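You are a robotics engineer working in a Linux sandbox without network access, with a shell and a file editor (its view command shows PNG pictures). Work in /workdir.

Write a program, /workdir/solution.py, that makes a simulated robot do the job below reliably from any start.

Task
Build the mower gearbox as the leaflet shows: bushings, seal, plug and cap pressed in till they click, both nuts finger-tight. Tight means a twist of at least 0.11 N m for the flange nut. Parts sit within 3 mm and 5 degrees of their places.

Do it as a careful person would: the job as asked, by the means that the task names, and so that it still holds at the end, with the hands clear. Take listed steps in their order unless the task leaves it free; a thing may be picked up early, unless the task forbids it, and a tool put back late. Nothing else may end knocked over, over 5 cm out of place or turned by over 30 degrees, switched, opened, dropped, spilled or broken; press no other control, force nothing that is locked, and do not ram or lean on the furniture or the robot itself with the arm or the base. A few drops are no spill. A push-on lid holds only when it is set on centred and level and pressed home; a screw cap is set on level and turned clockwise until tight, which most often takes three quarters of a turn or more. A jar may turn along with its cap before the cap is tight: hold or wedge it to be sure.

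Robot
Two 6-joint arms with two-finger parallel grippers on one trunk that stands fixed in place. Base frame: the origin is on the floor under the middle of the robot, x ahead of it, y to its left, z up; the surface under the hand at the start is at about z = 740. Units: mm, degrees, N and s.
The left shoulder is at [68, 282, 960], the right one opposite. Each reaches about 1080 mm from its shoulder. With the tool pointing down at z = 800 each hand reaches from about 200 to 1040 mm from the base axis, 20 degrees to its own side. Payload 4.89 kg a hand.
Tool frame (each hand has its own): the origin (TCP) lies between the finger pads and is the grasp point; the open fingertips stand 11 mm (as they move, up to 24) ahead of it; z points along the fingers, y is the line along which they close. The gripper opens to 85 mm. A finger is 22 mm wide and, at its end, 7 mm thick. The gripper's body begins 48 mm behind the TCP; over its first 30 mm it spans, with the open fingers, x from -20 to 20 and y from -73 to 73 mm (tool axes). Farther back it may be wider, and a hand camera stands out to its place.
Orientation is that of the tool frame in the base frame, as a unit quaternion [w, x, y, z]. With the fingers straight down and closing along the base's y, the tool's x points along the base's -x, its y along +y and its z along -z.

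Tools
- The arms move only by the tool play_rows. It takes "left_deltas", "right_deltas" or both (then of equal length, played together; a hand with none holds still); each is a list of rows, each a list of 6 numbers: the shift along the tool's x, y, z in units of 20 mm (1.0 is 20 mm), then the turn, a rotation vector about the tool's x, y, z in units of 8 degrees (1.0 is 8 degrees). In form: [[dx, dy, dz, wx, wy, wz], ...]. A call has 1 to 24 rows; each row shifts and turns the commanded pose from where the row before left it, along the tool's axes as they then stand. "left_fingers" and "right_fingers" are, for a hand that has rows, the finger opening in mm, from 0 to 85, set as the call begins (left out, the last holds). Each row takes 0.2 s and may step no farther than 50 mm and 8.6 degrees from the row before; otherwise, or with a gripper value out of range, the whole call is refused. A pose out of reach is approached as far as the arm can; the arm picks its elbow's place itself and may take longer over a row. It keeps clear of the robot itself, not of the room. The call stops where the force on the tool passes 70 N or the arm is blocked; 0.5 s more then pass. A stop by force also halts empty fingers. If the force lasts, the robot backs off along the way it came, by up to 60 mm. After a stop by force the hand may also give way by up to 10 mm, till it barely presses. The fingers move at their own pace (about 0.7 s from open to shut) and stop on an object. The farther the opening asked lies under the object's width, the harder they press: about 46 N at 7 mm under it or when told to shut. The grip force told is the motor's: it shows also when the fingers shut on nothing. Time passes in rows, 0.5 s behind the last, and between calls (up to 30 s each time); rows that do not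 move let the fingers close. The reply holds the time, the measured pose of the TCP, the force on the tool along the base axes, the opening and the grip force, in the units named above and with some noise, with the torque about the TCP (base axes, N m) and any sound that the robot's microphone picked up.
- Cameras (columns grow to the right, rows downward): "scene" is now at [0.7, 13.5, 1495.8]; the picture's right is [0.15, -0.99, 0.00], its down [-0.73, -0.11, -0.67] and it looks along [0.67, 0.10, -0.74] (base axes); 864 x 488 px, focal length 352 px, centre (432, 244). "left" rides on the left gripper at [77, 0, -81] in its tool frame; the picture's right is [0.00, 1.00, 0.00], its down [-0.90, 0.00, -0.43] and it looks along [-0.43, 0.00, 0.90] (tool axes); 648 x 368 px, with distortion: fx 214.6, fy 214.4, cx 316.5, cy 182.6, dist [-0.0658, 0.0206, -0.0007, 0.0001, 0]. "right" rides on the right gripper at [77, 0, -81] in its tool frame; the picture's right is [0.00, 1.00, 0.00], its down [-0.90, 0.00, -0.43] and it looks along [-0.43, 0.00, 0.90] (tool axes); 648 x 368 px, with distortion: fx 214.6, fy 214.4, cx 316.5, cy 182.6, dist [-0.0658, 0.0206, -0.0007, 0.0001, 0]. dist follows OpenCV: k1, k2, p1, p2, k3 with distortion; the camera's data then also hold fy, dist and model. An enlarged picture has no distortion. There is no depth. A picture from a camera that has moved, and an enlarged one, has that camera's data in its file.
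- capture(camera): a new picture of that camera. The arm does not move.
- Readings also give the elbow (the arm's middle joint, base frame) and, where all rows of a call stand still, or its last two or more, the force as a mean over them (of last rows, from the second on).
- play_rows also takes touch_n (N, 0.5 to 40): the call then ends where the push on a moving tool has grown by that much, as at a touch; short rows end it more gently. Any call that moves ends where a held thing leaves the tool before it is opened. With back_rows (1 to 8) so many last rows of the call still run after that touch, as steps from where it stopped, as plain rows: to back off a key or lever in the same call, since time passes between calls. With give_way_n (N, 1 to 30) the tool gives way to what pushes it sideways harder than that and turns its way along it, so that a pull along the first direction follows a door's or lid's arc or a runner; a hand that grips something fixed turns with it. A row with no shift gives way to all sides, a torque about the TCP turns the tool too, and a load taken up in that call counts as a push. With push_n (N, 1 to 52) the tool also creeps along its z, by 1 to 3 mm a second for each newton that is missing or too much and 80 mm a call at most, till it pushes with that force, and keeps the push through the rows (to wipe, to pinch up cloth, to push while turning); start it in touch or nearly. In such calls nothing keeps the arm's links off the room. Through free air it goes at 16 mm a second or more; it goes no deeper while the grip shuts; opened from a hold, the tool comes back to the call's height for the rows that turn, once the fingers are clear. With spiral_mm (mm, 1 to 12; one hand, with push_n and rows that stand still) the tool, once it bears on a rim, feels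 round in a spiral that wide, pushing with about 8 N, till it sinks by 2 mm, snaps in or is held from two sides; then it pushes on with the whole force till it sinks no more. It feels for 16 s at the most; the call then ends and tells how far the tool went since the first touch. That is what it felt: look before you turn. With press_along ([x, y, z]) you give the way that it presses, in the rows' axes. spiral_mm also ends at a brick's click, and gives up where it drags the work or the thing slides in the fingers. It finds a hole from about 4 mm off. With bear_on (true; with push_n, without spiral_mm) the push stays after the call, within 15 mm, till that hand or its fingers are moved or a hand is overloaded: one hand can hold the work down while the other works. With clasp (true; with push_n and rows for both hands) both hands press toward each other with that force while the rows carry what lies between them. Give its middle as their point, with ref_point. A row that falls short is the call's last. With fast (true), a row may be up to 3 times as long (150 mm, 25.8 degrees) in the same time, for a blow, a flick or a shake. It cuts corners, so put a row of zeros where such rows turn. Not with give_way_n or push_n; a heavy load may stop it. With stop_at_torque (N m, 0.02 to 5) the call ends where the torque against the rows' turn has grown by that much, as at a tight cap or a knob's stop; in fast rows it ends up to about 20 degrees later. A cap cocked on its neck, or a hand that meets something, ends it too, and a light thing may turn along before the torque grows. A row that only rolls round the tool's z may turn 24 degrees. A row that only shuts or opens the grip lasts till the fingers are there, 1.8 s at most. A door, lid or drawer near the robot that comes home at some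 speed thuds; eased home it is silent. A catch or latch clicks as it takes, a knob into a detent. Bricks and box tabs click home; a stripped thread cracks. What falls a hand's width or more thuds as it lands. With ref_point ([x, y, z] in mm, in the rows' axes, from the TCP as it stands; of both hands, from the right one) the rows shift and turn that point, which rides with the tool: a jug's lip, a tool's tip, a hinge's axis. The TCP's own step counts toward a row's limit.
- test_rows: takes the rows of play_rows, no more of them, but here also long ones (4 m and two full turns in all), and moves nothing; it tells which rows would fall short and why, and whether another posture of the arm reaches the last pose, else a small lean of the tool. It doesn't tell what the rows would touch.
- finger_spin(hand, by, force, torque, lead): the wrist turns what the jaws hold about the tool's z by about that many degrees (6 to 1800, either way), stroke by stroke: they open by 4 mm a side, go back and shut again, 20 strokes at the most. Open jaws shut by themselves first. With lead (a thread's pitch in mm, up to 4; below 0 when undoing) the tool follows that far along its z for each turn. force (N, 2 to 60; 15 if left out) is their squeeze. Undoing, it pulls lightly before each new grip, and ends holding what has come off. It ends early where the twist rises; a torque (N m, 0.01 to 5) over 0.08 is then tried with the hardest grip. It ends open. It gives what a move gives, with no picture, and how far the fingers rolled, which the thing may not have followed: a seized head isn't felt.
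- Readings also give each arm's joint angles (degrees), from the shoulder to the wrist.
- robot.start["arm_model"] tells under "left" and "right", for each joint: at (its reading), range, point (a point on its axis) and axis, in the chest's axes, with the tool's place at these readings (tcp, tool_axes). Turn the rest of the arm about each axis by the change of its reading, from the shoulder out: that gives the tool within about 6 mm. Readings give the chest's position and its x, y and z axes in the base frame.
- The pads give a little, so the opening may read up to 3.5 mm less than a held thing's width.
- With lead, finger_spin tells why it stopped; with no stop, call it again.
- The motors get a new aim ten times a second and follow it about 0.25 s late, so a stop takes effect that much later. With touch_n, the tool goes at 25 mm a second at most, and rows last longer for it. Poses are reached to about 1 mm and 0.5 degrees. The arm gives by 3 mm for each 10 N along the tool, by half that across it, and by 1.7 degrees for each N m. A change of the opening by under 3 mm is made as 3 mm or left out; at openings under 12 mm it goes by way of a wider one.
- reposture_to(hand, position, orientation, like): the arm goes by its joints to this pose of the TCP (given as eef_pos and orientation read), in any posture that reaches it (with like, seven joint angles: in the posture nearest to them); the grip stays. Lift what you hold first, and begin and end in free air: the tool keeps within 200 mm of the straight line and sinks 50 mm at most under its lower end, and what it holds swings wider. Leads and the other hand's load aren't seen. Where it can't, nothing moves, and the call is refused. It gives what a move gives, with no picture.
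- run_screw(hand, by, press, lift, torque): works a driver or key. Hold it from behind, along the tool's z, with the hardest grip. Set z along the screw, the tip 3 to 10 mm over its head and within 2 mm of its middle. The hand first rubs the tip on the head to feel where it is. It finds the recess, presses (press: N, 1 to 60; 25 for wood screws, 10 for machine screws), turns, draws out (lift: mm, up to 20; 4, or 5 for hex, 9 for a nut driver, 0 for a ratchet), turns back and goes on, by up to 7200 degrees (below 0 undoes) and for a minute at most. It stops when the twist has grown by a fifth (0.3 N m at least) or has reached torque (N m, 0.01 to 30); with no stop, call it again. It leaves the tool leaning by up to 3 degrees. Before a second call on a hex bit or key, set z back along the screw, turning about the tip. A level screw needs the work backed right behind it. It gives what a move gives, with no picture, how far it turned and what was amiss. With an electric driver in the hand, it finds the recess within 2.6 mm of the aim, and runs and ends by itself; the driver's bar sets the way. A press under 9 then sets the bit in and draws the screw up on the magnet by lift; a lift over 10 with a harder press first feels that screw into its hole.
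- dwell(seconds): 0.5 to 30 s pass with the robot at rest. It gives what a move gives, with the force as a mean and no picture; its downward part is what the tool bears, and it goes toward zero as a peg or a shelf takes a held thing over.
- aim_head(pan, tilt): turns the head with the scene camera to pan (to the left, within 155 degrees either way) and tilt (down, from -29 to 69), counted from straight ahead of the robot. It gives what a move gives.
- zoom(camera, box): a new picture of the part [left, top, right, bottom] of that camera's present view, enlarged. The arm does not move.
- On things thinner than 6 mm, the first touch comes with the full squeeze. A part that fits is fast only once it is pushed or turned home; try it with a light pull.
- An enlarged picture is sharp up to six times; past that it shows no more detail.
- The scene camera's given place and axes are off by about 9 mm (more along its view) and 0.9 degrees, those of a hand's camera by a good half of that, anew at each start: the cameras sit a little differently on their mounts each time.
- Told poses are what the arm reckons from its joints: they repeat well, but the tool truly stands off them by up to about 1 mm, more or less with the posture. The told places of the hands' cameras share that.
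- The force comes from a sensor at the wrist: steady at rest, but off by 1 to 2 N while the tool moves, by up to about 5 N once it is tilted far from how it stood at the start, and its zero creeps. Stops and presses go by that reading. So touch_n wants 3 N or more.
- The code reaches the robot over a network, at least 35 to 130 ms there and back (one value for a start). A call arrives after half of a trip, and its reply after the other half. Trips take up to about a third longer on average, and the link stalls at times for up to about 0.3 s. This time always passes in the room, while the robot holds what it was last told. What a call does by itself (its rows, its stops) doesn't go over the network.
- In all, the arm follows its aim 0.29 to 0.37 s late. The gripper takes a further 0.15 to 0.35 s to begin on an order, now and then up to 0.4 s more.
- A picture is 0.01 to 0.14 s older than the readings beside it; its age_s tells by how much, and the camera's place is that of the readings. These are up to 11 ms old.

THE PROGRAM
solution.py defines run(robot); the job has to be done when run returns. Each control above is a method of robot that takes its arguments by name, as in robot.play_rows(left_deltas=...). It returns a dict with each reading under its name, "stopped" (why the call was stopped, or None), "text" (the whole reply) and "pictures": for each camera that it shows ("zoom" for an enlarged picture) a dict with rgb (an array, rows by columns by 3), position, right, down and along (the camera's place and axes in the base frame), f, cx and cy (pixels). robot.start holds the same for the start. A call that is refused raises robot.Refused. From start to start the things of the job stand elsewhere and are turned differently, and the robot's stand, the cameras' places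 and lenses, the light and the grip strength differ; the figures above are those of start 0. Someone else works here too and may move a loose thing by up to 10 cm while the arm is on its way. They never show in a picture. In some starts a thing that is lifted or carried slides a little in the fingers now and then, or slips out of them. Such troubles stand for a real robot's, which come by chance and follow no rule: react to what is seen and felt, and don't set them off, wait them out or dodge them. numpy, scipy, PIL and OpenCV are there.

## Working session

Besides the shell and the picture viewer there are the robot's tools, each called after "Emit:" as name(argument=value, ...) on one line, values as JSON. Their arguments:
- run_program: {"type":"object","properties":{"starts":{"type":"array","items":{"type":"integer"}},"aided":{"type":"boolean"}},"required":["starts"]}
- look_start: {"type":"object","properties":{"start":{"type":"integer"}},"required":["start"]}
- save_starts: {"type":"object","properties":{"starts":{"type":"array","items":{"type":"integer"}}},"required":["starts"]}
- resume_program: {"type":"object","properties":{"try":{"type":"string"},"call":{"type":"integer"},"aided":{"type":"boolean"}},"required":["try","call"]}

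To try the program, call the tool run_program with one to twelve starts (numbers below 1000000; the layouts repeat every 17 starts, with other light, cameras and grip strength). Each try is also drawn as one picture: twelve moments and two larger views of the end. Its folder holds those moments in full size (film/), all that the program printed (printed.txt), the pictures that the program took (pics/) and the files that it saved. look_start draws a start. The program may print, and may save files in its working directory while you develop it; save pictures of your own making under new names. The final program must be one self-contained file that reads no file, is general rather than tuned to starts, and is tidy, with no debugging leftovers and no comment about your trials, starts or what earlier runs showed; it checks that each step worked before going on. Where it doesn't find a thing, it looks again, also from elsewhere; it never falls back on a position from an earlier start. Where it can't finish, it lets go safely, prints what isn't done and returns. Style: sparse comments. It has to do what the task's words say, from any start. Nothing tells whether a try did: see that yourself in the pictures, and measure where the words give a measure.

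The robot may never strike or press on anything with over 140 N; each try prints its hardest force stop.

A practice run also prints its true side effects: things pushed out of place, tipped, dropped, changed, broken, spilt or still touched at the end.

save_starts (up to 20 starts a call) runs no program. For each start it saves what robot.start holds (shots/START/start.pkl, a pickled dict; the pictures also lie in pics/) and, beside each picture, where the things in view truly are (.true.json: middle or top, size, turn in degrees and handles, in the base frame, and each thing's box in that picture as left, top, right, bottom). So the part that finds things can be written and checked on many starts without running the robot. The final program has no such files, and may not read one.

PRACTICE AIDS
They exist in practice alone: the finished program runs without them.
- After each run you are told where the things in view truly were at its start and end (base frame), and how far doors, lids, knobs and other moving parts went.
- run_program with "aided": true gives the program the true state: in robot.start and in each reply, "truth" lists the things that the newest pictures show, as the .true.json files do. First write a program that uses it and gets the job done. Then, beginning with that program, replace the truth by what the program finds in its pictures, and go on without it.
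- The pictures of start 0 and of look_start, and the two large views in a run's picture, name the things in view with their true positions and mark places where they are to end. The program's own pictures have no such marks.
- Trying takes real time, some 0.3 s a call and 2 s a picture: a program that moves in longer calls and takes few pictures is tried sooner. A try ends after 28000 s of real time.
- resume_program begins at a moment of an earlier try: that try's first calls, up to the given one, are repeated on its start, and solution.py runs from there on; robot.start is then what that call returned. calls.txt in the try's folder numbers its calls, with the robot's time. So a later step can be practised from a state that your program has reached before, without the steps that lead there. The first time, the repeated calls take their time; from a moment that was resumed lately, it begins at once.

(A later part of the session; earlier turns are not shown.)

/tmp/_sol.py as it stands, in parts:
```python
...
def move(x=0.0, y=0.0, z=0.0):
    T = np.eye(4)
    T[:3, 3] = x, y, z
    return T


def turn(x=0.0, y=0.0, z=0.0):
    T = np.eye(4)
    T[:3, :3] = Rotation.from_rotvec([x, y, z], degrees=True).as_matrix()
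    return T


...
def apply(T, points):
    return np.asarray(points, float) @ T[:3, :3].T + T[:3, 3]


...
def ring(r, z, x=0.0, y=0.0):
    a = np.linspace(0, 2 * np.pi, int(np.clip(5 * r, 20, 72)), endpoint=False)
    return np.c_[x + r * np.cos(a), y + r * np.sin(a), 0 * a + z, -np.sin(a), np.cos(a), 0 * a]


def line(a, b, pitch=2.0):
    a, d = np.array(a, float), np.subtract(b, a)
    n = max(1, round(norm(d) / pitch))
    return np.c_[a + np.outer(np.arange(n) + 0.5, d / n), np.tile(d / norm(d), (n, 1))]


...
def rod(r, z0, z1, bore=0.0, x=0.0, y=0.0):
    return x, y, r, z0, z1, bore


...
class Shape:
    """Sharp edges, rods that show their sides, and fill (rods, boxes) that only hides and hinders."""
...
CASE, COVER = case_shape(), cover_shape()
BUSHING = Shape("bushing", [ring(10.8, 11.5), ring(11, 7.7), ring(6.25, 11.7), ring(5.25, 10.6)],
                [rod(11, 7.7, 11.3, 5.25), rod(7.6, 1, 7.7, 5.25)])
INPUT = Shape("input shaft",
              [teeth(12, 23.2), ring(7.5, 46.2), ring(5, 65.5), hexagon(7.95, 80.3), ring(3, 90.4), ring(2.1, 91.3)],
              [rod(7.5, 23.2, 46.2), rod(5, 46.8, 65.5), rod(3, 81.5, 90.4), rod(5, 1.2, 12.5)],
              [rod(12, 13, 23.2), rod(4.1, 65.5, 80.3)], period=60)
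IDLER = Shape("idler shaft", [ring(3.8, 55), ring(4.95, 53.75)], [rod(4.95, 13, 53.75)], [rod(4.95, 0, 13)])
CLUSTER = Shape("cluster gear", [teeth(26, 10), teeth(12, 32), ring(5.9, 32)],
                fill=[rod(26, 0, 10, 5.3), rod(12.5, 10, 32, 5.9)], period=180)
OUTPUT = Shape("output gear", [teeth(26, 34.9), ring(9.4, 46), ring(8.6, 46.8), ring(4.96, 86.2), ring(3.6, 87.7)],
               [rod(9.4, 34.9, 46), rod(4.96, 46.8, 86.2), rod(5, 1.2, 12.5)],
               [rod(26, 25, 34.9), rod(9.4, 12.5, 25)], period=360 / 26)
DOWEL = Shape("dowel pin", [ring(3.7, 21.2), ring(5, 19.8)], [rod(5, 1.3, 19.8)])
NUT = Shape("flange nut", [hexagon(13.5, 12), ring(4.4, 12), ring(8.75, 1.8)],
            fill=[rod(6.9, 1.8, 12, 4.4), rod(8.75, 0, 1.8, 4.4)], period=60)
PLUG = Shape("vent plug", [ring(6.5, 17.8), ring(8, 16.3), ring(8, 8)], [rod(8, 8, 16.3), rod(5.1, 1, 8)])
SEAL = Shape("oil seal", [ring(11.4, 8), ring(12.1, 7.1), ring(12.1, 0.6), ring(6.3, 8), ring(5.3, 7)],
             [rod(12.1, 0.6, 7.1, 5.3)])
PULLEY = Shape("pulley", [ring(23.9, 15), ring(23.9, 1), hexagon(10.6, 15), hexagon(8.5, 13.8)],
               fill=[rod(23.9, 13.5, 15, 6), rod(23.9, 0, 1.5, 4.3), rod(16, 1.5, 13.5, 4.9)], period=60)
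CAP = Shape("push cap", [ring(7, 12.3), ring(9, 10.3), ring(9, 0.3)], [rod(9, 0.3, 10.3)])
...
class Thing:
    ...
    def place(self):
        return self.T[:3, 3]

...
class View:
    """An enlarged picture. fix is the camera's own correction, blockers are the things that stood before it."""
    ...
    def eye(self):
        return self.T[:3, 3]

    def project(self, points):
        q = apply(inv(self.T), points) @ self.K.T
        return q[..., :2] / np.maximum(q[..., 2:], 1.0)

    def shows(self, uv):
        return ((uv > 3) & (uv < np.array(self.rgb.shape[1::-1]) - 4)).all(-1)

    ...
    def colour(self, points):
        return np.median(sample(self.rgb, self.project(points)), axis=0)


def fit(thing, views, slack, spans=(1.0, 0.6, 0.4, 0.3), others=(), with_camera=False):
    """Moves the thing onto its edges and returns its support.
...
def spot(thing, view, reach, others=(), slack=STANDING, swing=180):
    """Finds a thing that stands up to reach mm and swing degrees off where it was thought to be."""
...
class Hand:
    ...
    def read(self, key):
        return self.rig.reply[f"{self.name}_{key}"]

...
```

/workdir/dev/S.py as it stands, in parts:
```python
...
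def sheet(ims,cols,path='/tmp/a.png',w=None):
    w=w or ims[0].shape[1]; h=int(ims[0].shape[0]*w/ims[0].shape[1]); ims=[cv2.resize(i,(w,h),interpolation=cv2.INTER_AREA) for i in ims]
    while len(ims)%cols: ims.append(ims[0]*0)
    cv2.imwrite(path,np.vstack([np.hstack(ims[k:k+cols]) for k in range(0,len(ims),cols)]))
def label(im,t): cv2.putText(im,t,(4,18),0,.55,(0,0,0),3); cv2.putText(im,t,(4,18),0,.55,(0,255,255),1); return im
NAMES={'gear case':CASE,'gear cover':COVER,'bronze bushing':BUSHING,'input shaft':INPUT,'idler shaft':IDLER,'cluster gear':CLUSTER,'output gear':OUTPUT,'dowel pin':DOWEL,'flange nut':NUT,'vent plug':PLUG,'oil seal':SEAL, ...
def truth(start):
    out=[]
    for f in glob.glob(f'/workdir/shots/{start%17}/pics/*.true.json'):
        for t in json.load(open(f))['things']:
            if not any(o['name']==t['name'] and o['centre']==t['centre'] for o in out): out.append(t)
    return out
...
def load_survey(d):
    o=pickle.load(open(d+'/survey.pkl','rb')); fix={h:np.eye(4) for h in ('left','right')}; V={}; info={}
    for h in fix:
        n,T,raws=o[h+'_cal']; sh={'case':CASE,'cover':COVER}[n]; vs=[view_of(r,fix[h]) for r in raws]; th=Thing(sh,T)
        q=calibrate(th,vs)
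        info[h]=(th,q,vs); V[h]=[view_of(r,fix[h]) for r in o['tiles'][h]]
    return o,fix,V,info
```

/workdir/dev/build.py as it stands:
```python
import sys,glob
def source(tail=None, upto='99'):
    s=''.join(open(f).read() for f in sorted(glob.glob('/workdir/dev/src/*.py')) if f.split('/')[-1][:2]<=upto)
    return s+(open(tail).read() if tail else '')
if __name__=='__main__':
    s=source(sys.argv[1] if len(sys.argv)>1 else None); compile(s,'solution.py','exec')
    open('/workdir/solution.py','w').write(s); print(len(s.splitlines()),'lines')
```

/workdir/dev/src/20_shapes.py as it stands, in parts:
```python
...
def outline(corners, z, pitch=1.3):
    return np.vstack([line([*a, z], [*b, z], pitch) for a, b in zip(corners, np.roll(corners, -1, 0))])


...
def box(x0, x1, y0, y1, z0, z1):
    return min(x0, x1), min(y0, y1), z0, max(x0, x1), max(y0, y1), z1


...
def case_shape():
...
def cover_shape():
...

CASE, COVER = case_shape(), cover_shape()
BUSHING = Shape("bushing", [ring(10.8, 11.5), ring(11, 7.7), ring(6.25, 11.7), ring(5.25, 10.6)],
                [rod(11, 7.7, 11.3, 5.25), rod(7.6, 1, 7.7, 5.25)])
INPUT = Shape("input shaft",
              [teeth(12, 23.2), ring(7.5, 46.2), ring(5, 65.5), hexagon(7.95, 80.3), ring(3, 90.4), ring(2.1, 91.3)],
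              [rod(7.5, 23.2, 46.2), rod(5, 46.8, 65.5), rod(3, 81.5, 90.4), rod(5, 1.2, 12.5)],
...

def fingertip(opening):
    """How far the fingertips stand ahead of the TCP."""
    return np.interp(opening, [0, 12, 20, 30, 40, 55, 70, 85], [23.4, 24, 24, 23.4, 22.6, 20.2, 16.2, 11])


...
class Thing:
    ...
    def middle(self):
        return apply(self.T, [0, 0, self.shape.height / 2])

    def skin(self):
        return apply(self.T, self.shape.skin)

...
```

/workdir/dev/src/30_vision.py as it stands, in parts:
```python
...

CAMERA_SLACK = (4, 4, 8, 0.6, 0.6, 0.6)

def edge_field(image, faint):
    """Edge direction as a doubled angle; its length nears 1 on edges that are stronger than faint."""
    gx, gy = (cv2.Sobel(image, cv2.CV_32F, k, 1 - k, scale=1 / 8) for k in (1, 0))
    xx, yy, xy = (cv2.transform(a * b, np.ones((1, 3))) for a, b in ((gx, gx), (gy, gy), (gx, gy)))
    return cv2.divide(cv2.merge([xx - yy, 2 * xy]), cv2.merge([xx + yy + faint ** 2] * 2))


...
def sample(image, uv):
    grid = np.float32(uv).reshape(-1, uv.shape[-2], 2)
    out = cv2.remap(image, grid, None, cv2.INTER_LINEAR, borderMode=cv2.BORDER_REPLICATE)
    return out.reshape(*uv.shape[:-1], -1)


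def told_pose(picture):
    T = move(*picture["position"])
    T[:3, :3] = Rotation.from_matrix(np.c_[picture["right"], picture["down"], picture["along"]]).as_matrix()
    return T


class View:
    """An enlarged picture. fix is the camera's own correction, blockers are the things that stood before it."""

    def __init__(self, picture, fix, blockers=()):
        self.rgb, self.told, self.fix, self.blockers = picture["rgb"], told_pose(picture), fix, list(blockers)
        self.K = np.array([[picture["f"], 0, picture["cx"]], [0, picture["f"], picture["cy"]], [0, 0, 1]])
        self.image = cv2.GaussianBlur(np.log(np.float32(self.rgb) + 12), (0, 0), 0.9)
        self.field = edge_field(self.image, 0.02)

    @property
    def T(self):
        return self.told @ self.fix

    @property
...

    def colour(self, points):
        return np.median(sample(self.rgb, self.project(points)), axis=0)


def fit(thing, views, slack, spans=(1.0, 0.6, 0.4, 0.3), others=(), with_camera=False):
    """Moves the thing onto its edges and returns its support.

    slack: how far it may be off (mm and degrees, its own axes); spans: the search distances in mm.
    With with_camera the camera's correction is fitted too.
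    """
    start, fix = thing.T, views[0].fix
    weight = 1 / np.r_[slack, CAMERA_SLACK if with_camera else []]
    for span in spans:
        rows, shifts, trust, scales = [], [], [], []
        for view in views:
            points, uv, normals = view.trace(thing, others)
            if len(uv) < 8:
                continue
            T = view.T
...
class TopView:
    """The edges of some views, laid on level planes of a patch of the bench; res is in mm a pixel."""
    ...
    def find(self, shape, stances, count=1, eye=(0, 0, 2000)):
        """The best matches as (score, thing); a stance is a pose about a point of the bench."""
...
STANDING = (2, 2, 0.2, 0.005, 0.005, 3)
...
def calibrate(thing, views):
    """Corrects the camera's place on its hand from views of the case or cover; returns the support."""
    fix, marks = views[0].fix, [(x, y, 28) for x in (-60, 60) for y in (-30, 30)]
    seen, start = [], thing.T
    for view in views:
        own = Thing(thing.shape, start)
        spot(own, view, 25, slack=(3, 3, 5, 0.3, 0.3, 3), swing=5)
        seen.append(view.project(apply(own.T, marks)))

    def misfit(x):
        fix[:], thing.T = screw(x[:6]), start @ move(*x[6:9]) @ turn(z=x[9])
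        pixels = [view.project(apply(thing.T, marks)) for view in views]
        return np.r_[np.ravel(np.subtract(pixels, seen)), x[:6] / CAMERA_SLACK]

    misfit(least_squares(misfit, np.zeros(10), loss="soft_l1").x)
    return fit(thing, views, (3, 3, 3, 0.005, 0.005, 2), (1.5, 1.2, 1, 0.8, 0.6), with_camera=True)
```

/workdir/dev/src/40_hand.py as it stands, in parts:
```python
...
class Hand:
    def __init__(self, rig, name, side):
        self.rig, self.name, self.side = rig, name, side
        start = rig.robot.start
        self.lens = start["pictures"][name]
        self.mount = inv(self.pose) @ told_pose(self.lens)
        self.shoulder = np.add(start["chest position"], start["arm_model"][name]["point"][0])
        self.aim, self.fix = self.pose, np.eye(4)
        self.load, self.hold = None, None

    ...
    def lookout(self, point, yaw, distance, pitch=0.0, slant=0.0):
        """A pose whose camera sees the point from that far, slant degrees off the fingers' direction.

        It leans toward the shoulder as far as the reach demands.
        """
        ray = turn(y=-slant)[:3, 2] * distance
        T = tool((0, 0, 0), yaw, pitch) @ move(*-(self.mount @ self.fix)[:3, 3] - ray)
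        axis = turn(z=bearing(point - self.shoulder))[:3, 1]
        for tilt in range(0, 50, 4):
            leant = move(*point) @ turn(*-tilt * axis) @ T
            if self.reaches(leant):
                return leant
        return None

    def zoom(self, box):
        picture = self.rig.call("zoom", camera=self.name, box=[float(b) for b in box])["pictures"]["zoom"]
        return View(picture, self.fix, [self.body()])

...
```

View /tmp/a.png

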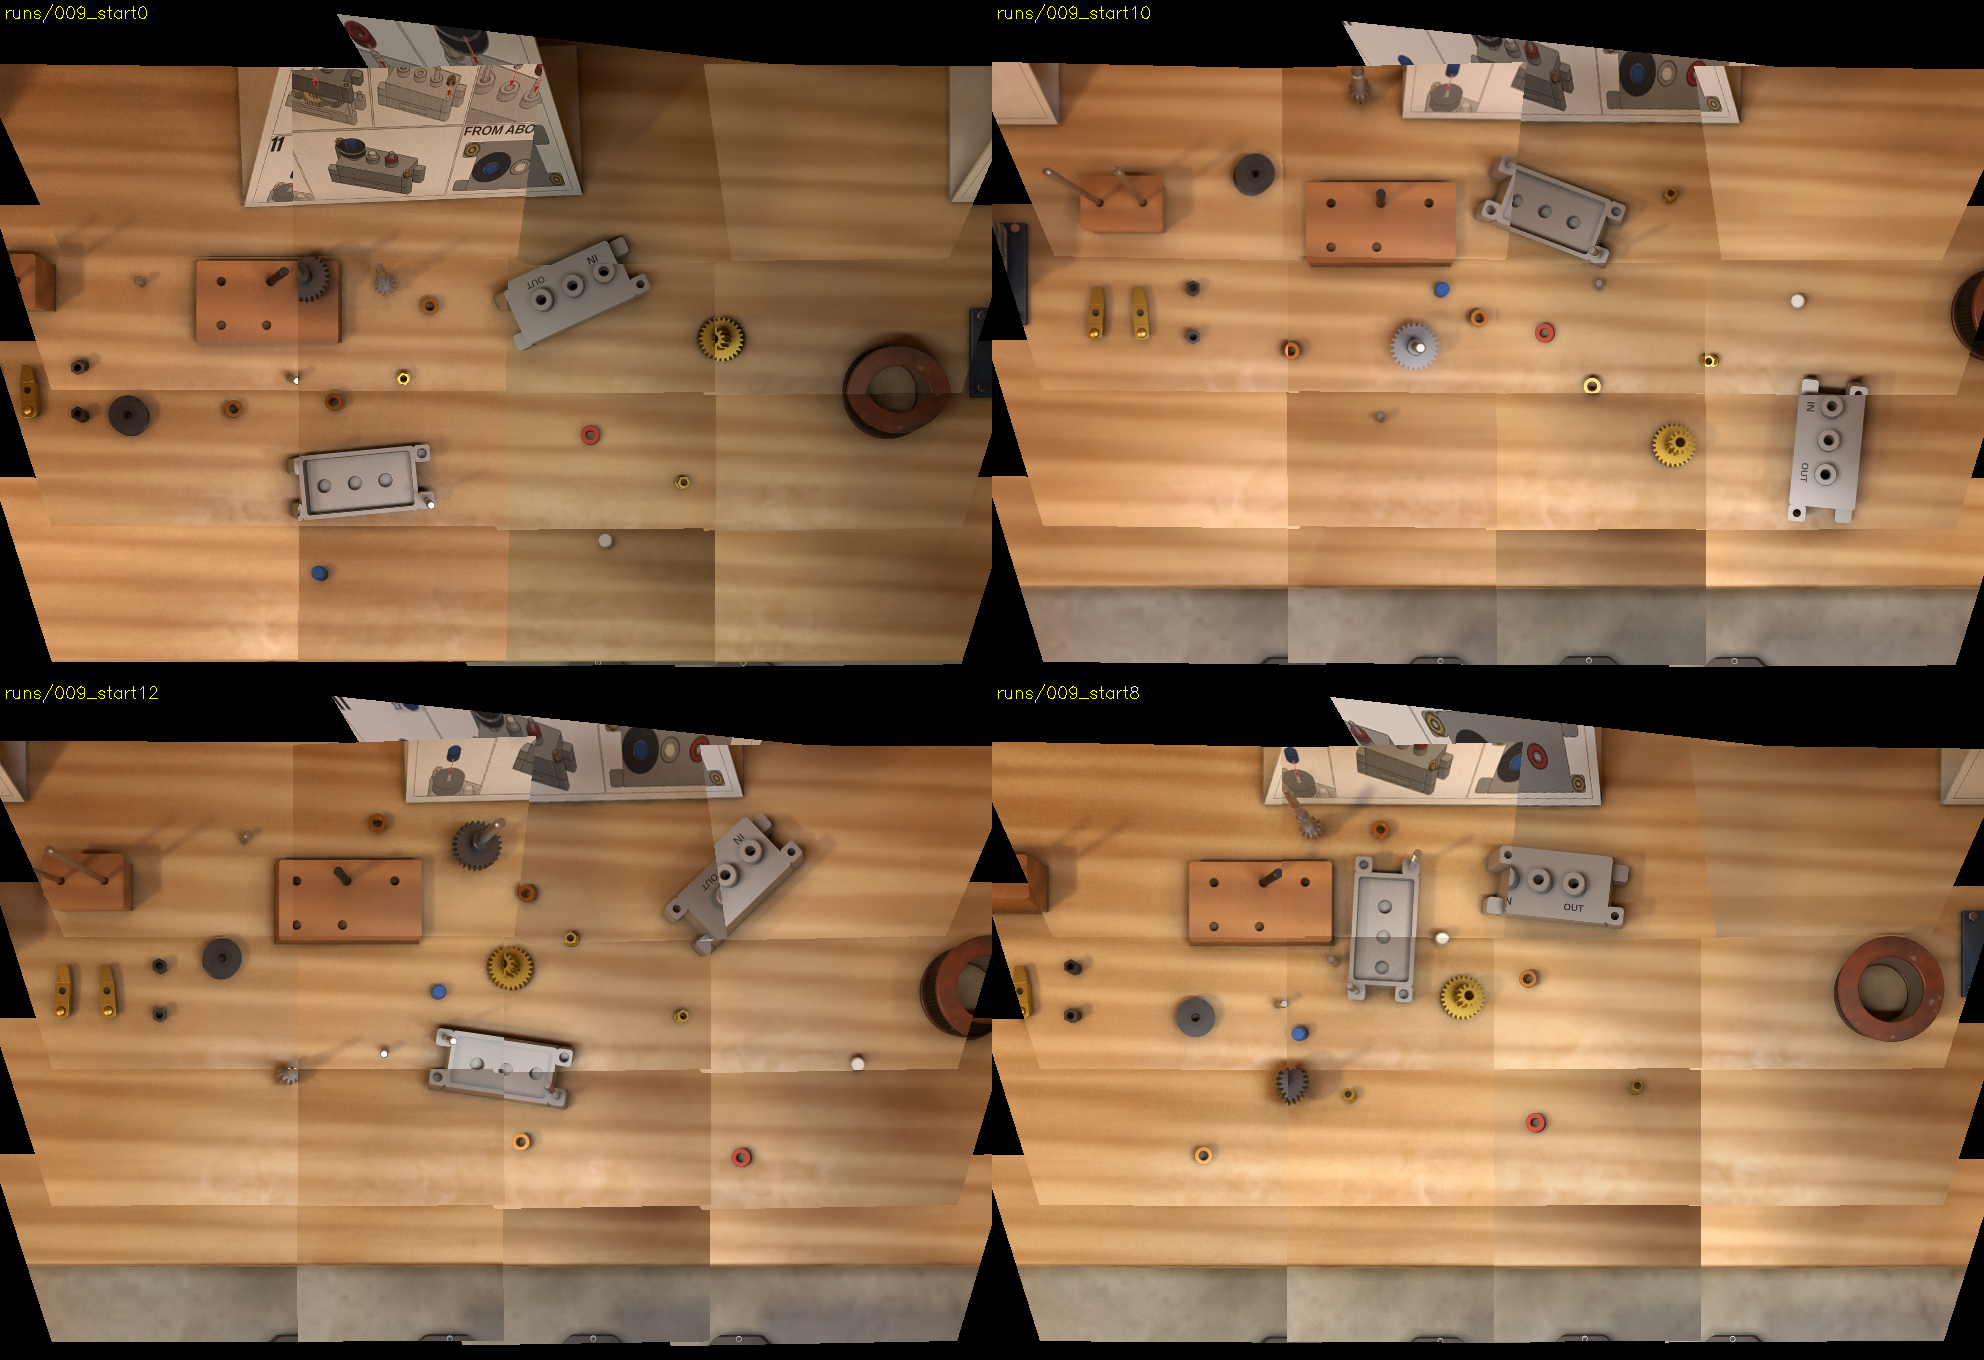

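```bash
cd /workdir; cat > /tmp/t7.py <<'EOF'
exec(open('/workdir/dev/S.py').read())
PAINT={BUSHING:(8.6,11.7),SEAL:(8.8,8),NUT:(5.6,12),PLUG:(4,17.8),CAP:(4.5,12.3),DOWEL:(2,21.2),IDLER:(2,55),PULLEY:(16,15),CLUSTER:(19,10),OUTPUT:(17,34.9),INPUT:(8.8,23.2)}
def feat(c): l=np.log(np.float32(c)+12); return np.array([l[0]-l[1],l[1]-l[2],l[1]])
R={sh:[] for sh in PAINT}; ims=[]
for d in sorted(glob.glob('runs/009_*')):
    s=int(d.split('start')[1]); o,fix,V,info=load_survey(d); tr=truth(s)
    for h in V:
        th,q,vs=info[h]; z=12 if th.shape is CASE else 33
        grey=np.median([feat(v.colour(apply(th.T,[(x,y,z) for x in range(-50,51,10) for y in (-17,17)]))) for v in vs],0)
        bench=np.median([feat(np.median(v.rgb.reshape(-1,3),0)) for v in V[h]],0)
        print(s,h,th.shape.name,'grey',grey,'bench',bench,'diff',bench-grey, 'missing',[k for k,n in NAMES.items() if not any(t['name']==k for t in tr)] if h=='left' else '')
        for t in tr:
            sh=NAMES[t['name']]
            if sh not in PAINT: continue
            u=Thing(sh,move(*t['centre'][:2],t.get('foot_top_z',[740])[0]-740+th.place[2])@turn(z=t.get('yaw',0)+90))
            for v in V[h]:
                if v.shows(v.project(np.array([u.place,2*u.middle-u.place]))).all():
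                    w=Thing(sh,u.T); q=spot(w,v,3)
                    if norm(w.place-u.place)<3.5: R[sh].append(np.r_[feat(v.colour(apply(w.T,ring(*PAINT[sh])[:,:3])))-feat(np.median(v.rgb.reshape(-1,3),0)),q])
                    else: print('   lost',sh.name,round(q,2),w.place-u.place)
for sh,r in R.items(): r=np.array(r); print('%-13s'%sh.name,len(r),'min',r.min(0),'med',np.median(r,0),'max',r.max(0))
EOF
python3 /tmp/t7.py
```

```text
0 left case grey [0.11 0.07 4.84] bench [0.32 0.38 4.86] diff [0.21 0.31 0.02] missing ['push cap']
0 right case grey [0.05 0.07 4.88] bench [0.26 0.37 4.74] diff [ 0.21  0.3  -0.14] missing 
1 left case grey [0.1  0.04 5.03] bench [0.29 0.34 4.97] diff [ 0.19  0.31 -0.06] missing ['push cap']
1 right cover grey [0.11 0.05 5.05] bench [0.3  0.34 4.86] diff [ 0.19  0.3  -0.19] missing 
10 left cover grey [0.13 0.06 4.84] bench [0.29 0.37 5.01] diff [0.17 0.31 0.17] missing ['push cap']
10 right cover grey [0.09 0.05 5.04] bench [0.25 0.35 4.99] diff [ 0.16  0.3  -0.05] missing 
12 left case grey [0.07 0.04 5.05] bench [0.28 0.38 4.99] diff [ 0.21  0.34 -0.06] missing ['push cap']
12 right case grey [0.06 0.03 5.16] bench [0.24 0.31 4.92] diff [ 0.19  0.28 -0.25] missing 
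2 left case grey [ 0.04 -0.    4.98] bench [0.25 0.3  4.95] diff [ 0.2   0.31 -0.03] missing ['push cap']
2 right cover grey [0.03 0.   4.92] bench [0.2  0.28 4.83] diff [ 0.17  0.28 -0.1 ] missing 
3 left case grey [0.08 0.03 5.14] bench [0.3  0.36 5.01] diff [ 0.22  0.33 -0.13] missing ['push cap']
3 right case grey [0.09 0.06 5.04] bench [0.29 0.36 4.88] diff [ 0.2   0.3  -0.17] missing 
4 left case grey [0.07 0.03 4.84] bench [0.3  0.36 4.77] diff [ 0.22  0.33 -0.07] missing ['push cap']
4 right cover grey [0.12 0.05 4.77] bench [0.3  0.33 4.74] diff [ 0.17  0.29 -0.03] missing 
8 left case grey [0.07 0.07 5.15] bench [0.27 0.37 5.08] diff [ 0.2   0.3  -0.07] missing ['vent plug']
8 right cover grey [0.1  0.09 4.86] bench [0.24 0.33 5.03] diff [0.14 0.25 0.17] missing 
bushing       49 min [-0.15  0.09 -0.93  0.74] med [ 0.22  0.31 -0.41  0.88] max [0.41 0.54 0.43 0.95]
oil seal      16 min [ 0.46 -0.15 -0.67  0.88] med [ 0.55 -0.1  -0.53  0.92] max [ 0.67  0.11 -0.36  0.93]
flange nut    38 min [-0.23 -0.16 -0.7   0.76] med [ 0.06  0.4  -0.19  0.83] max [0.24 0.66 0.64 0.89]
vent plug     16 min [-0.31 -0.29 -0.03  0.71] med [-0.17 -0.27  0.37  0.86] max [-0.01 -0.1   0.6   0.95]
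push cap      4 min [-0.67 -0.83 -0.73  0.85] med [-0.55 -0.74 -0.39  0.89] max [-0.51 -0.71 -0.15  0.95]
dowel pin     31 min [-0.37 -0.42 -0.47  0.41] med [-0.08 -0.23 -0.22  0.66] max [ 0.04 -0.07  0.75  0.91]
idler shaft   15 min [-0.31 -0.46 -1.15  0.76] med [-0.15 -0.31 -0.88  0.81] max [ 0.02 -0.11 -0.53  0.93]
pulley        17 min [-0.29 -0.39 -1.08  0.86] med [-0.17 -0.31 -0.71  0.9 ] max [ 0.   -0.15 -0.24  0.94]
cluster gear  17 min [-0.18  0.29 -0.56  0.58] med [ 0.01  0.44 -0.11  0.69] max [0.24 0.67 0.54 0.86]
output gear   11 min [-0.25 -0.38 -0.77  0.57] med [-0.17 -0.32 -0.53  0.65] max [-0.11 -0.24  0.05  0.81]
input shaft   9 min [-0.25 -0.35 -0.55  0.44] med [-0.16 -0.27 -0.29  0.55] max [-0.05 -0.14  0.37  0.71]
```

```bash
cd /workdir; cat > /tmp/t8.py <<'EOF'
exec(open('/workdir/dev/S.py').read())
ims=[]
for d in sorted(glob.glob('runs/009_*')):
    s=int(d.split('start')[1]); o,fix,V,info=load_survey(d); t=[t for t in truth(s) if t['name']=='idler shaft'][0]; c=np.array([*t['centre'][:2],info['left'][0].place[2]]); vs=V['left']; out=[]
    idl=Thing(IDLER,move(*c)@move(z=6)); w=[v for v in vs if v.shows(v.project(idl.place+[0,0,55]))]; fit(idl,w,(2,2,2,.005,.005,1),(2,1.5,1,1)); c[:2]=idl.place[:2]
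    for hx,hy in ((0,58),(0,-58),(-55,62),(-55,4)):
        u=Thing(Shape('h',[ring(5.9,0)]),move(*(c+[hx,hy,18]))); w=[v for v in vs if v.shows(v.project(u.place))]; q=fit(u,w,(3,3,2,.005,.005,1),(4,3,2,1.5,1)); out.append(np.r_[u.place-c,q].round(1))
    for a,b in (((22,-70),(22,70)),((-74,-70),(-74,70)),((-60,90),(10,90)),((-60,-90),(10,-90))):
        m=np.add(a,b)/2; u=Thing(Shape('l',[line([*(a-m),0],[*(b-m),0])],fill=[rod(1,-9,-8)]),move(*(c+[*m,18]))); q=fit(u,vs,(3,3,.01,.005,.005,.1),(5,3,2,1.5,1)); out.append((u.place-c)[int(a[1]==b[1])].round(1))
    print(s,round(idl.place[2]-c[2],1),*out)
EOF
python3 /tmp/t8.py
```

```text
0 5.7 [ 0.  59.7 17.7  1. ] [ -0.8 -57.   18.6  -0. ] [-53.   60.2  17.9   1. ] [-53.    5.1  17.2   1. ] 24.9 -74.9 90.0 -90.0
1 5.6 [-0.4 60.3 18.6  1. ] [  0.2 -57.5  17.5   0.9] [-53.8  60.5  18.    1. ] [-53.4   5.4  17.7   1. ] 25.2 -75.4 90.2 -89.6
10 5.5 [ 0.6 59.4 18.1  0.9] [  0.8 -57.9  17.9   0.9] [-53.1  60.1  16.7   1. ] [-53.1   4.9  17.5   1. ] 25.4 -75.7 90.3 -89.9
12 6.3 [ 0.4 60.3 17.3  1. ] [  0.5 -57.9  17.8   1. ] [-52.8  60.6  17.    1. ] [-52.9   5.4  17.    1. ] 25.6 -75.1 90.6 -90.0
2 5.7 [ 0.3 59.9 17.3  1. ] [  0.2 -58.1  17.4   1. ] [-53.   60.   17.7   1. ] [-53.4   4.8  18.    1. ] 25.2 -75.0 89.9 -90.2
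3 4.2 [ 0.  60.1 16.7  1. ] [ -0.1 -57.9  16.6   1. ] [-53.9  60.6  18.    1. ] [-53.5   4.8  17.    1. ] 24.9 -75.5 90.4 -90.0
4 5.8 [ 0.1 60.1 17.2  1. ] [  0.1 -57.9  17.8   1. ] [-52.9  60.3  17.    1. ] [-53.2   4.9  17.8   1. ] 25.0 -75.0 90.5 -90.0
8 5.6 [-0.  60.2 17.7  1. ] [ -0.2 -57.5  17.3   1. ] [-53.2  60.4  17.2   1. ] [-53.3   5.3  16.9   1. ] 24.7 -75.4 90.5 -90.0
```

```bash
cd /workdir; cat > /tmp/t9.py <<'EOF'
exec(open('/workdir/dev/S.py').read())
ims=[]
for s in (0,10):
    d=f'runs/009_start{s}'; o=pickle.load(open(d+'/survey.pkl','rb')); v=View(o['scene'][0],np.eye(4)); ims.append(np.ascontiguousarray(v.rgb[...,::-1]))
    print([r['tcp'][:3,3].round() for h in o['tiles'] for r in o['tiles'][h]][3:5], v.eye)
sheet(ims,2)
EOF
python3 /tmp/t9.py
```

```text
[array([955., 458., 963.]), array([956., 210., 963.])] [   5.     6.4 1501.4]
[array([957., 459., 965.]), array([958., 212., 964.])] [   5.     6.3 1501.4]
```

View /tmp/a.png

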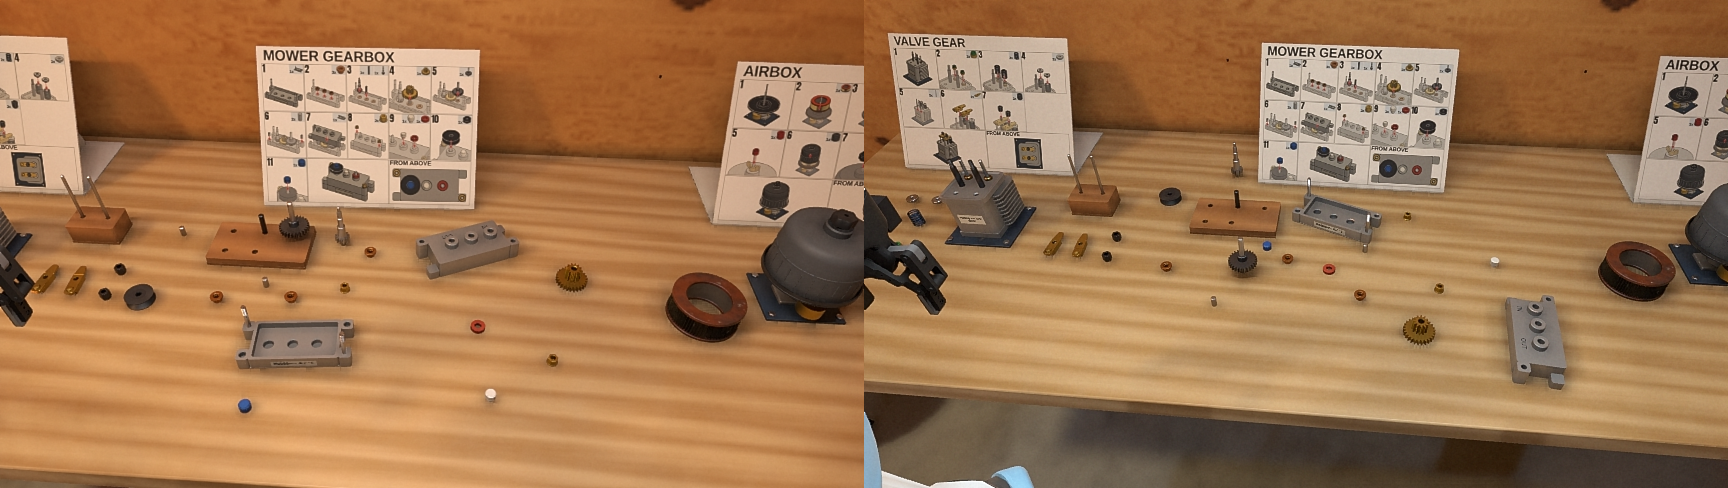

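```bash
cd /workdir; cat > /tmp/t9.py <<'EOF'
exec(open('/workdir/dev/S.py').read())
for s,px in ((0,[(263,207),(474,208),(256,46),(480,50)]),(10,[(1259-864,183),(1443-864,192),(1262-864,43),(1459-864,49)])):
    o=pickle.load(open(f'runs/009_start{s}/survey.pkl','rb')); v=View(o['scene'][0],np.eye(4))
    def P(x): return apply(move(x[0],x[1],740)@turn(z=x[2])@turn(y=x[3]),[(0,x[4],0),(0,-x[4],0),(0,x[4],x[5]),(0,-x[4],x[5])])
    r=least_squares(lambda x:(v.project(P(x))-px).ravel(),[950,100,0,20,210,300]); print(r.x,r.fun)
EOF
python3 /tmp/t9.py
```

```text
[942.18 199.84   2.6   31.99 213.3  304.76] [ 0.16 -1.14  0.77  1.15 -0.14  0.78 -0.74 -0.79]
[1045.41  -45.28   -0.66   28.09  208.13  300.65] [ 0.13  0.1   0.09 -0.08 -0.11 -0.3  -0.09  0.28]
```

```bash
cd /workdir; python3 - <<'EOF'
p='dev/src/20_shapes.py'; s=open(p).read()
s=s.replace('''CASE, COVER = case_shape(), cover_shape()
''','''CASE, COVER = case_shape(), cover_shape()
RACK_HOLES = ((25, 0), (25, 60), (25, -58), (-28, 60), (-28, 5))
RACK = Shape("rack", [outline([(50, 90), (-50, 90), (-50, -90), (50, -90)], 18, 4), *(ring(5.9, 18, *p) for p in RACK_HOLES)],
             boxes=[box(-50, 50, -90, 90, 0, 18)], period=360)
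''')
s=s.replace('''

def fingertip(opening):''','''
# Count; a ring on a top face (radius, height); that face's tint (red, yellow, lightness).
KIT = {
    BUSHING: (3, 8.6, 11.7, (0.38, 0.62, -0.3)),
    INPUT: (1, 8.8, 23.2, (0.03, 0.03, -0.2)),
    IDLER: (1, 2, 55, (0.04, 0.0, -0.85)),
    CLUSTER: (1, 19, 10, (0.2, 0.75, -0.1)),
    OUTPUT: (1, 17, 34.9, (0.02, 0.0, -0.45)),
    DOWEL: (2, 2, 21.2, (0.08, 0.07, 0.05)),
    NUT: (2, 5.6, 12, (0.22, 0.68, -0.1)),
    PLUG: (1, 4, 17.8, (0.02, 0.05, 0.35)),
    SEAL: (1, 8.8, 8, (0.74, 0.22, -0.5)),
    PULLEY: (1, 16, 15, (0.02, 0.0, -0.7)),
    CAP: (1, 4.5, 12.3, (-0.38, -0.45, -0.4)),
}


def fingertip(opening):''')
open(p,'w').write(s)
p='dev/src/30_vision.py'; s=open(p).read()
s=s.replace('''    def colour(self, points):
        return np.median(sample(self.rgb, self.project(points)), axis=0)
''','''    def tint(self, points):
        """Redness, yellowness and lightness at these points, counted from the castings' grey."""
        r, g, b = np.moveaxis(sample(self.image, self.project(points)), -1, 0)
        return np.stack([r - g - self.camera.grey[0], g - b - self.camera.grey[1], g - self.light], -1)
''')
s=s.replace('''class View:
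    """An enlarged picture. fix is the camera's own correction, blockers are the things that stood before it."""

    def __init__(self, picture, fix, blockers=()):
        self.rgb, self.told, self.fix, self.blockers = picture["rgb"], told_pose(picture), fix, list(blockers)
''','''class Camera:
    """What has been learnt about a camera: its pose in its told pose, and the tints of grey and of the bench."""

    def __init__(self):
        self.fix, self.grey, self.wood, self.bench = np.eye(4), np.zeros(2), np.zeros(2), BENCH


class View:
    """An enlarged picture; blockers are the things that rode in front of the camera."""

    def __init__(self, picture, camera, blockers=()):
        self.rgb, self.told, self.camera, self.blockers = picture["rgb"], told_pose(picture), camera, list(blockers)
''')
s=s.replace("self.field = edge_field(self.image, 0.02)","self.field = edge_field(self.image, 0.02)\n        self.light = np.median(self.image[::8, ::8, 1])")
s=s.replace("self.told @ self.fix","self.told @ self.camera.fix").replace("views[0].fix","views[0].camera.fix")
s=s.replace("CAMERA_SLACK = (","BENCH = 740.0\nCAMERA_SLACK = (")
s=s.replace('''    return fit(thing, views, (3, 3, 3, 0.005, 0.005, 2), (1.5, 1.2, 1, 0.8, 0.6), with_camera=True)
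''','''    support = fit(thing, views, (3, 3, 3, 0.005, 0.005, 2), (1.5, 1.2, 1, 0.8, 0.6), with_camera=True)
    face = apply(thing.T, [(x, y, 12 if thing.shape is CASE else 33) for x in range(-50, 51, 10) for y in (-17, 17)])
    camera = views[0].camera
    camera.grey = camera.grey + np.median(np.vstack([view.tint(face) for view in views]), axis=0)[:2]
    camera.bench = thing.place[2]
    return support


def off_colour(thing, views):
    """How much the thing's top differs from the colour of its kind; under 1 is usual."""
    _, r, z, tint = KIT[thing.shape]
    seen = np.mean([np.median(view.tint(apply(thing.T, ring(r, z)[:, :3])), axis=0) for view in views], axis=0)
    return norm((seen - tint) / (0.2, 0.25, 0.7))


def bare(views, points):
    """Which points of the bench show bare wood in at least one view, and which are seen at all."""
    wood, seen = np.zeros(points.shape[:-1], bool), np.zeros(points.shape[:-1], bool)
    for view in views:
        inside = view.shows(view.project(points))
        off = (view.tint(points) - [*view.camera.wood, 0]) / (0.13, 0.14, 0.9)
        wood |= inside & (norm(off, axis=-1) < 1)
        seen |= inside
    return wood, seen
''')
open(p,'w').write(s)
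p='dev/src/40_hand.py'; s=open(p).read()
s=s.replace("self.aim, self.fix = self.pose, np.eye(4)","self.aim, self.camera = self.pose, Camera()").replace("self.mount @ self.fix","self.mount @ self.camera.fix").replace("View(picture, self.fix,","View(picture, self.camera,")
open(p,'w').write(s)
p='dev/S.py'; s=open(p).read()
s=s.replace("fix={h:np.eye(4) for","fix={h:Camera() for"); open(p,'w').write(s)
EOF
cat > dev/src/50_bench.py <<'EOF'

# ---------------------------------------------------------------- the bench

LOW, HIGH = np.array([330.0, -560.0]), np.array([1170.0, 720.0])
CELL = 4.0


def stances(shape, z=0.0):
    period = {INPUT: 30, CLUSTER: 360 / 26}.get(shape, shape.period)
    return [move(z=z) @ turn(z=a) for a in np.linspace(0, period, 90 if period == 360 else 4 if period else 1, endpoint=False)]


def showing(views, thing):
    ends = apply(thing.T, [(0, 0, 0), (0, 0, min(thing.shape.height, 56))])
    return [view for view in views if view.shows(view.project(ends)).all()]


def overlap(a, b):
    """Whether two things would stand in each other."""
    small, large = sorted((a, b), key=lambda thing: thing.shape.radius)
    if norm(a.middle[:2] - b.middle[:2]) > large.shape.radius + large.shape.height:
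        return False
    hull = cv2.convexHull(np.float32(large.skin()[:, :2]))
    return cv2.pointPolygonTest(hull, tuple(map(float, small.middle[:2])), True) > -0.6 * small.shape.radius


class Bench:
    """What stands where, as far as the cameras have seen."""

    def __init__(self):
        self.loose, self.wrong, self.rack = [], [], None
        self.cells = np.dstack(np.meshgrid(*(np.arange(a, b, CELL) for a, b in zip(LOW, HIGH)), [BENCH], indexing="ij"))
        self.free = np.zeros(self.cells.shape[:2], bool)
        self.strangers = np.zeros((0, 3))

    def map_wood(self, groups):
        for views in groups:
            tints = [view.tint(self.cells)[view.shows(view.project(self.cells))] for view in views]
            views[0].camera.wood = np.median(np.vstack(tints), axis=0)[:2]
        wood, seen = bare(sum(groups, []), self.cells)
        self.free = cv2.medianBlur(np.uint8(wood), 3) > 0
        self.taken = seen & ~self.free & (np.cumsum(self.free, axis=0) > 12)

    def map_strangers(self, known):
        """Whatever else covers the wood is taken to be the taller the wider it is."""
        taken = np.uint8(self.taken)
        for thing in known:
            hull = cv2.convexHull(np.int32((thing.skin()[:, 1::-1] - LOW[::-1]) / CELL + 0.5))
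            cv2.fillConvexPoly(taken, hull, 0)
            cv2.polylines(taken, [hull], True, 0, 3 + int(thing.shape.height / 10))
        depth = CELL * cv2.distanceTransform(taken, cv2.DIST_L2, 3)
        tops = self.cells + np.minimum(12 + 2.2 * depth, 270)[..., None] * (0, 0, 1)
        self.strangers = tops[depth > CELL]

    def foot(self, camera, place):
        """The height at which a thing stands there: a hole of the rack takes it 6 mm over the bench."""
        if self.rack is not None:
            holes = apply(self.rack.T, [(x, y, 0) for x, y in RACK_HOLES])
            if norm(holes[:, :2] - place[:2], axis=1).min() < 6:
                return camera.bench + 6
        return camera.bench

    def on_wood(self, thing):
        if self.rack is not None and overlap(thing, self.rack):
            return thing.place[2] > self.rack.place[2] + 3
        i, j = np.int32((thing.place[:2] + ring(thing.shape.radius + 9, 0)[:, :2] - LOW) / CELL + 0.5).T
        return self.free[np.clip(i, 0, self.free.shape[0] - 1), np.clip(j, 0, self.free.shape[1] - 1)].mean() > 0.4

    def suspects(self, views, shapes, low, high, known):
        """Things of these shapes that the views of one camera may show, each with its merit."""
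        camera, out = views[0].camera, []
        top = TopView(views, low, high, 1.0, camera.bench)
        for shape in shapes:
            found = top.find(shape, stances(shape), 25)
            if self.rack is not None and shape in (INPUT, IDLER, OUTPUT, DOWEL):
                found += [hit for hit in top.find(shape, stances(shape, 6), 25) if overlap(hit[1], self.rack)]
            for _, thing in found:
                own = showing(views, thing)
                if abs(thing.place[2] - self.foot(camera, thing.place)) > 1 or not own or not self.on_wood(thing):
                    continue
                if off_colour(thing, own) > 2.2 or any(overlap(thing, other) for other in known):
                    continue
                if any(other.shape is shape and overlap(thing, other) for other in self.wrong):
                    continue
                support = np.mean([fit(Thing(shape, thing.T), [view], (1, 1, 0.7, 0.005, 0.005, 5), (1.5, 1.2, 1))
                                   for view in own])
                usual = {INPUT: 0.55, OUTPUT: 0.65, CLUSTER: 0.68, DOWEL: 0.68}.get(shape, 0.85)
                out.append((support / usual - 0.3 * max(off_colour(thing, own) - 0.8, 0), thing))
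        return out

    def admit(self, suspects, wanted):
        """Takes the likeliest suspects as the wanted things."""
        wanted = list(wanted)
        for merit, thing in sorted(suspects, key=lambda hit: -hit[0] - 0.004 * hit[1].shape.radius):
            if merit > 0.55 and thing.shape in wanted and not any(overlap(thing, other) for other in self.loose):
                wanted.remove(thing.shape)
                self.loose.append(thing)
        return wanted

EOF
cat > /tmp/t5.py <<'EOF'
exec(open('/workdir/dev/S.py').read())
ims=[]
for d in sorted(glob.glob('runs/009_*')):
    s=int(d.split('start')[1]); o,fix,V,info=load_survey(d); tr=truth(s); t0=time.time(); B=Bench()
    B.map_wood(list(V.values()))
    top=TopView(V['left']+V['right'],LOW,HIGH,3,740); big=[]
    for sh in (CASE,COVER,RACK):
        (sc,t),=top.find(sh,stances(sh)); vs=showing(V['left']+V['right'],t); q=fit(t,vs,STANDING,(4,3,2,1.5)); big.append(t); print(sh.name,'%.2f %.2f'%(sc,q),end='; ')
    B.rack=big[2]; S=[]
    for h,lo,hi in (('left',(LOW[0],0),HIGH),('right',LOW,(HIGH[0],140))): S+=B.suspects(V[h],KIT,lo,hi,big[:2])
    left=B.admit(S,[sh for sh in KIT for _ in range(KIT[sh][0])]); B.map_strangers(big+B.loose)
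    def ok(t): return any(NAMES[x['name']] is t.shape and norm(np.array(x['centre'][:2])-t.place[:2])<4 for x in tr)
    print('start',s,'missing',[x.name for x in left],'unconfirmed',[(t.shape.name,t.place[:2].round().tolist()) for t in B.loose if not ok(t)],'%.1f s'%(time.time()-t0))
    print('    ',' '.join('%s %.2f|%.2f'%(sh.name[:5],min([max(m for m,t in S if t.shape is sh and norm(t.place-u.place)<4) for u in B.loose if u.shape is sh] or [0]),max([m for m,t in S if t.shape is sh and not any(u.shape is sh and norm(t.place-u.place)<6 for u in B.loose)] or [0])) for sh in KIT))
    im=np.dstack([B.free*110]*3).astype('u1'); ij=np.int32((B.strangers[:,:2]-LOW)/CELL+.5); im[ij[:,0],ij[:,1],2]=np.minimum(80+B.strangers[:,2]-740,255)
    for t in big+B.loose: ij=np.int32((t.skin()[:,:2]-LOW)/CELL+.5); im[ij[:,0],ij[:,1]]=(0,255,0)
    ims.append(label(np.ascontiguousarray(im[::-1,::-1]),str(s)))
sheet(ims,4,w=460)
EOF
python3 /tmp/t5.py
```

```text
case 0.48 0.97; cover 0.58 0.90; rack 0.45 0.66; start 0 missing ['oil seal'] unconfirmed [('dowel pin', [634.0, -39.0]), ('push cap', [464.0, 302.0])] 5.6 s
     bushi 0.97|0.62 input 0.77|0.36 idler 0.94|0.84 clust 0.80|-0.03 outpu 0.98|0.35 dowel 1.10|1.08 flang 0.98|0.61 vent  1.00|0.41 oil s 0.00|1.10 pulle 1.05|0.33 push  1.09|0.00
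case 0.59 0.94; cover 0.65 0.86; rack 0.61 0.87; start 1 missing [] unconfirmed [('push cap', [577.0, 313.0]), ('dowel pin', [818.0, 428.0])] 5.5 s
     bushi 1.02|0.71 input 0.89|0.36 idler 0.97|0.82 clust 1.03|-0.03 outpu 0.98|0.27 dowel 0.94|0.92 flang 0.91|0.56 vent  1.03|0.44 oil s 1.06|0.54 pulle 1.06|0.31 push  1.07|0.00
case 0.50 0.90; cover 0.62 0.93; rack 0.60 0.91; start 10 missing [] unconfirmed [('dowel pin', [788.0, 513.0]), ('push cap', [819.0, 138.0]), ('input shaft', [757.0, 452.0])] 5.5 s
     bushi 0.98|0.76 input 0.65|0.42 idler 1.00|0.77 clust 0.82|-0.09 outpu 1.20|0.30 dowel 1.17|1.09 flang 0.90|0.66 vent  1.12|0.67 oil s 1.09|0.00 pulle 1.07|0.22 push  1.09|0.00
case 0.45 0.89; cover 0.55 0.83; rack 0.58 0.92; start 12 missing [] unconfirmed [('push cap', [790.0, 152.0]), ('dowel pin', [924.0, 207.0])] 5.7 s
     bushi 0.76|0.77 input 1.00|0.31 idler 0.89|0.60 clust 0.81|-0.02 outpu 0.93|0.30 dowel 0.73|0.78 flang 0.96|0.61 vent  1.06|0.54 oil s 1.06|0.00 pulle 1.01|0.23 push  1.14|0.00
case 0.51 0.91; cover 0.57 0.91; rack 0.60 0.88; start 2 missing [] unconfirmed [('push cap', [740.0, 258.0])] 5.3 s
     bushi 0.93|0.75 input 1.18|0.57 idler 1.04|0.76 clust 0.69|-0.05 outpu 1.02|0.29 dowel 1.11|1.06 flang 0.90|0.59 vent  1.02|0.68 oil s 1.08|0.64 pulle 1.05|0.32 push  1.05|0.00
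case 0.50 0.87; cover 0.64 0.83; rack 0.58 0.85; start 3 missing [] unconfirmed [('push cap', [757.0, 543.0]), ('dowel pin', [818.0, 426.0])] 5.2 s
     bushi 1.01|0.78 input 1.00|0.57 idler 0.97|0.95 clust 0.85|-0.06 outpu 1.06|0.30 dowel 0.93|0.97 flang 0.94|0.54 vent  1.00|0.44 oil s 1.10|0.65 pulle 1.05|0.31 push  1.12|0.00
case 0.51 0.91; cover 0.52 0.86; rack 0.58 0.88; start 4 missing [] unconfirmed [('dowel pin', [616.0, 212.0]), ('push cap', [839.0, -179.0]), ('bushing', [665.0, 515.0])] 5.3 s
     bushi 0.80|1.11 input 1.05|0.54 idler 1.00|1.00 clust 1.05|-0.05 outpu 1.00|0.28 dowel 1.16|1.14 flang 0.96|0.68 vent  0.99|0.74 oil s 1.10|0.00 pulle 1.05|0.37 push  1.05|0.00
case 0.57 0.92; cover 0.65 0.86; rack 0.60 0.91; start 8 missing [] unconfirmed [('vent plug', [857.0, 139.0])] 5.2 s
     bushi 0.95|0.55 input 0.92|0.40 idler 0.93|0.97 clust 1.00|-0.06 outpu 0.94|0.34 dowel 0.95|1.01 flang 0.94|0.63 vent  1.05|0.33 oil s 1.08|0.00 pulle 1.01|0.24 push  1.05|0.00
```

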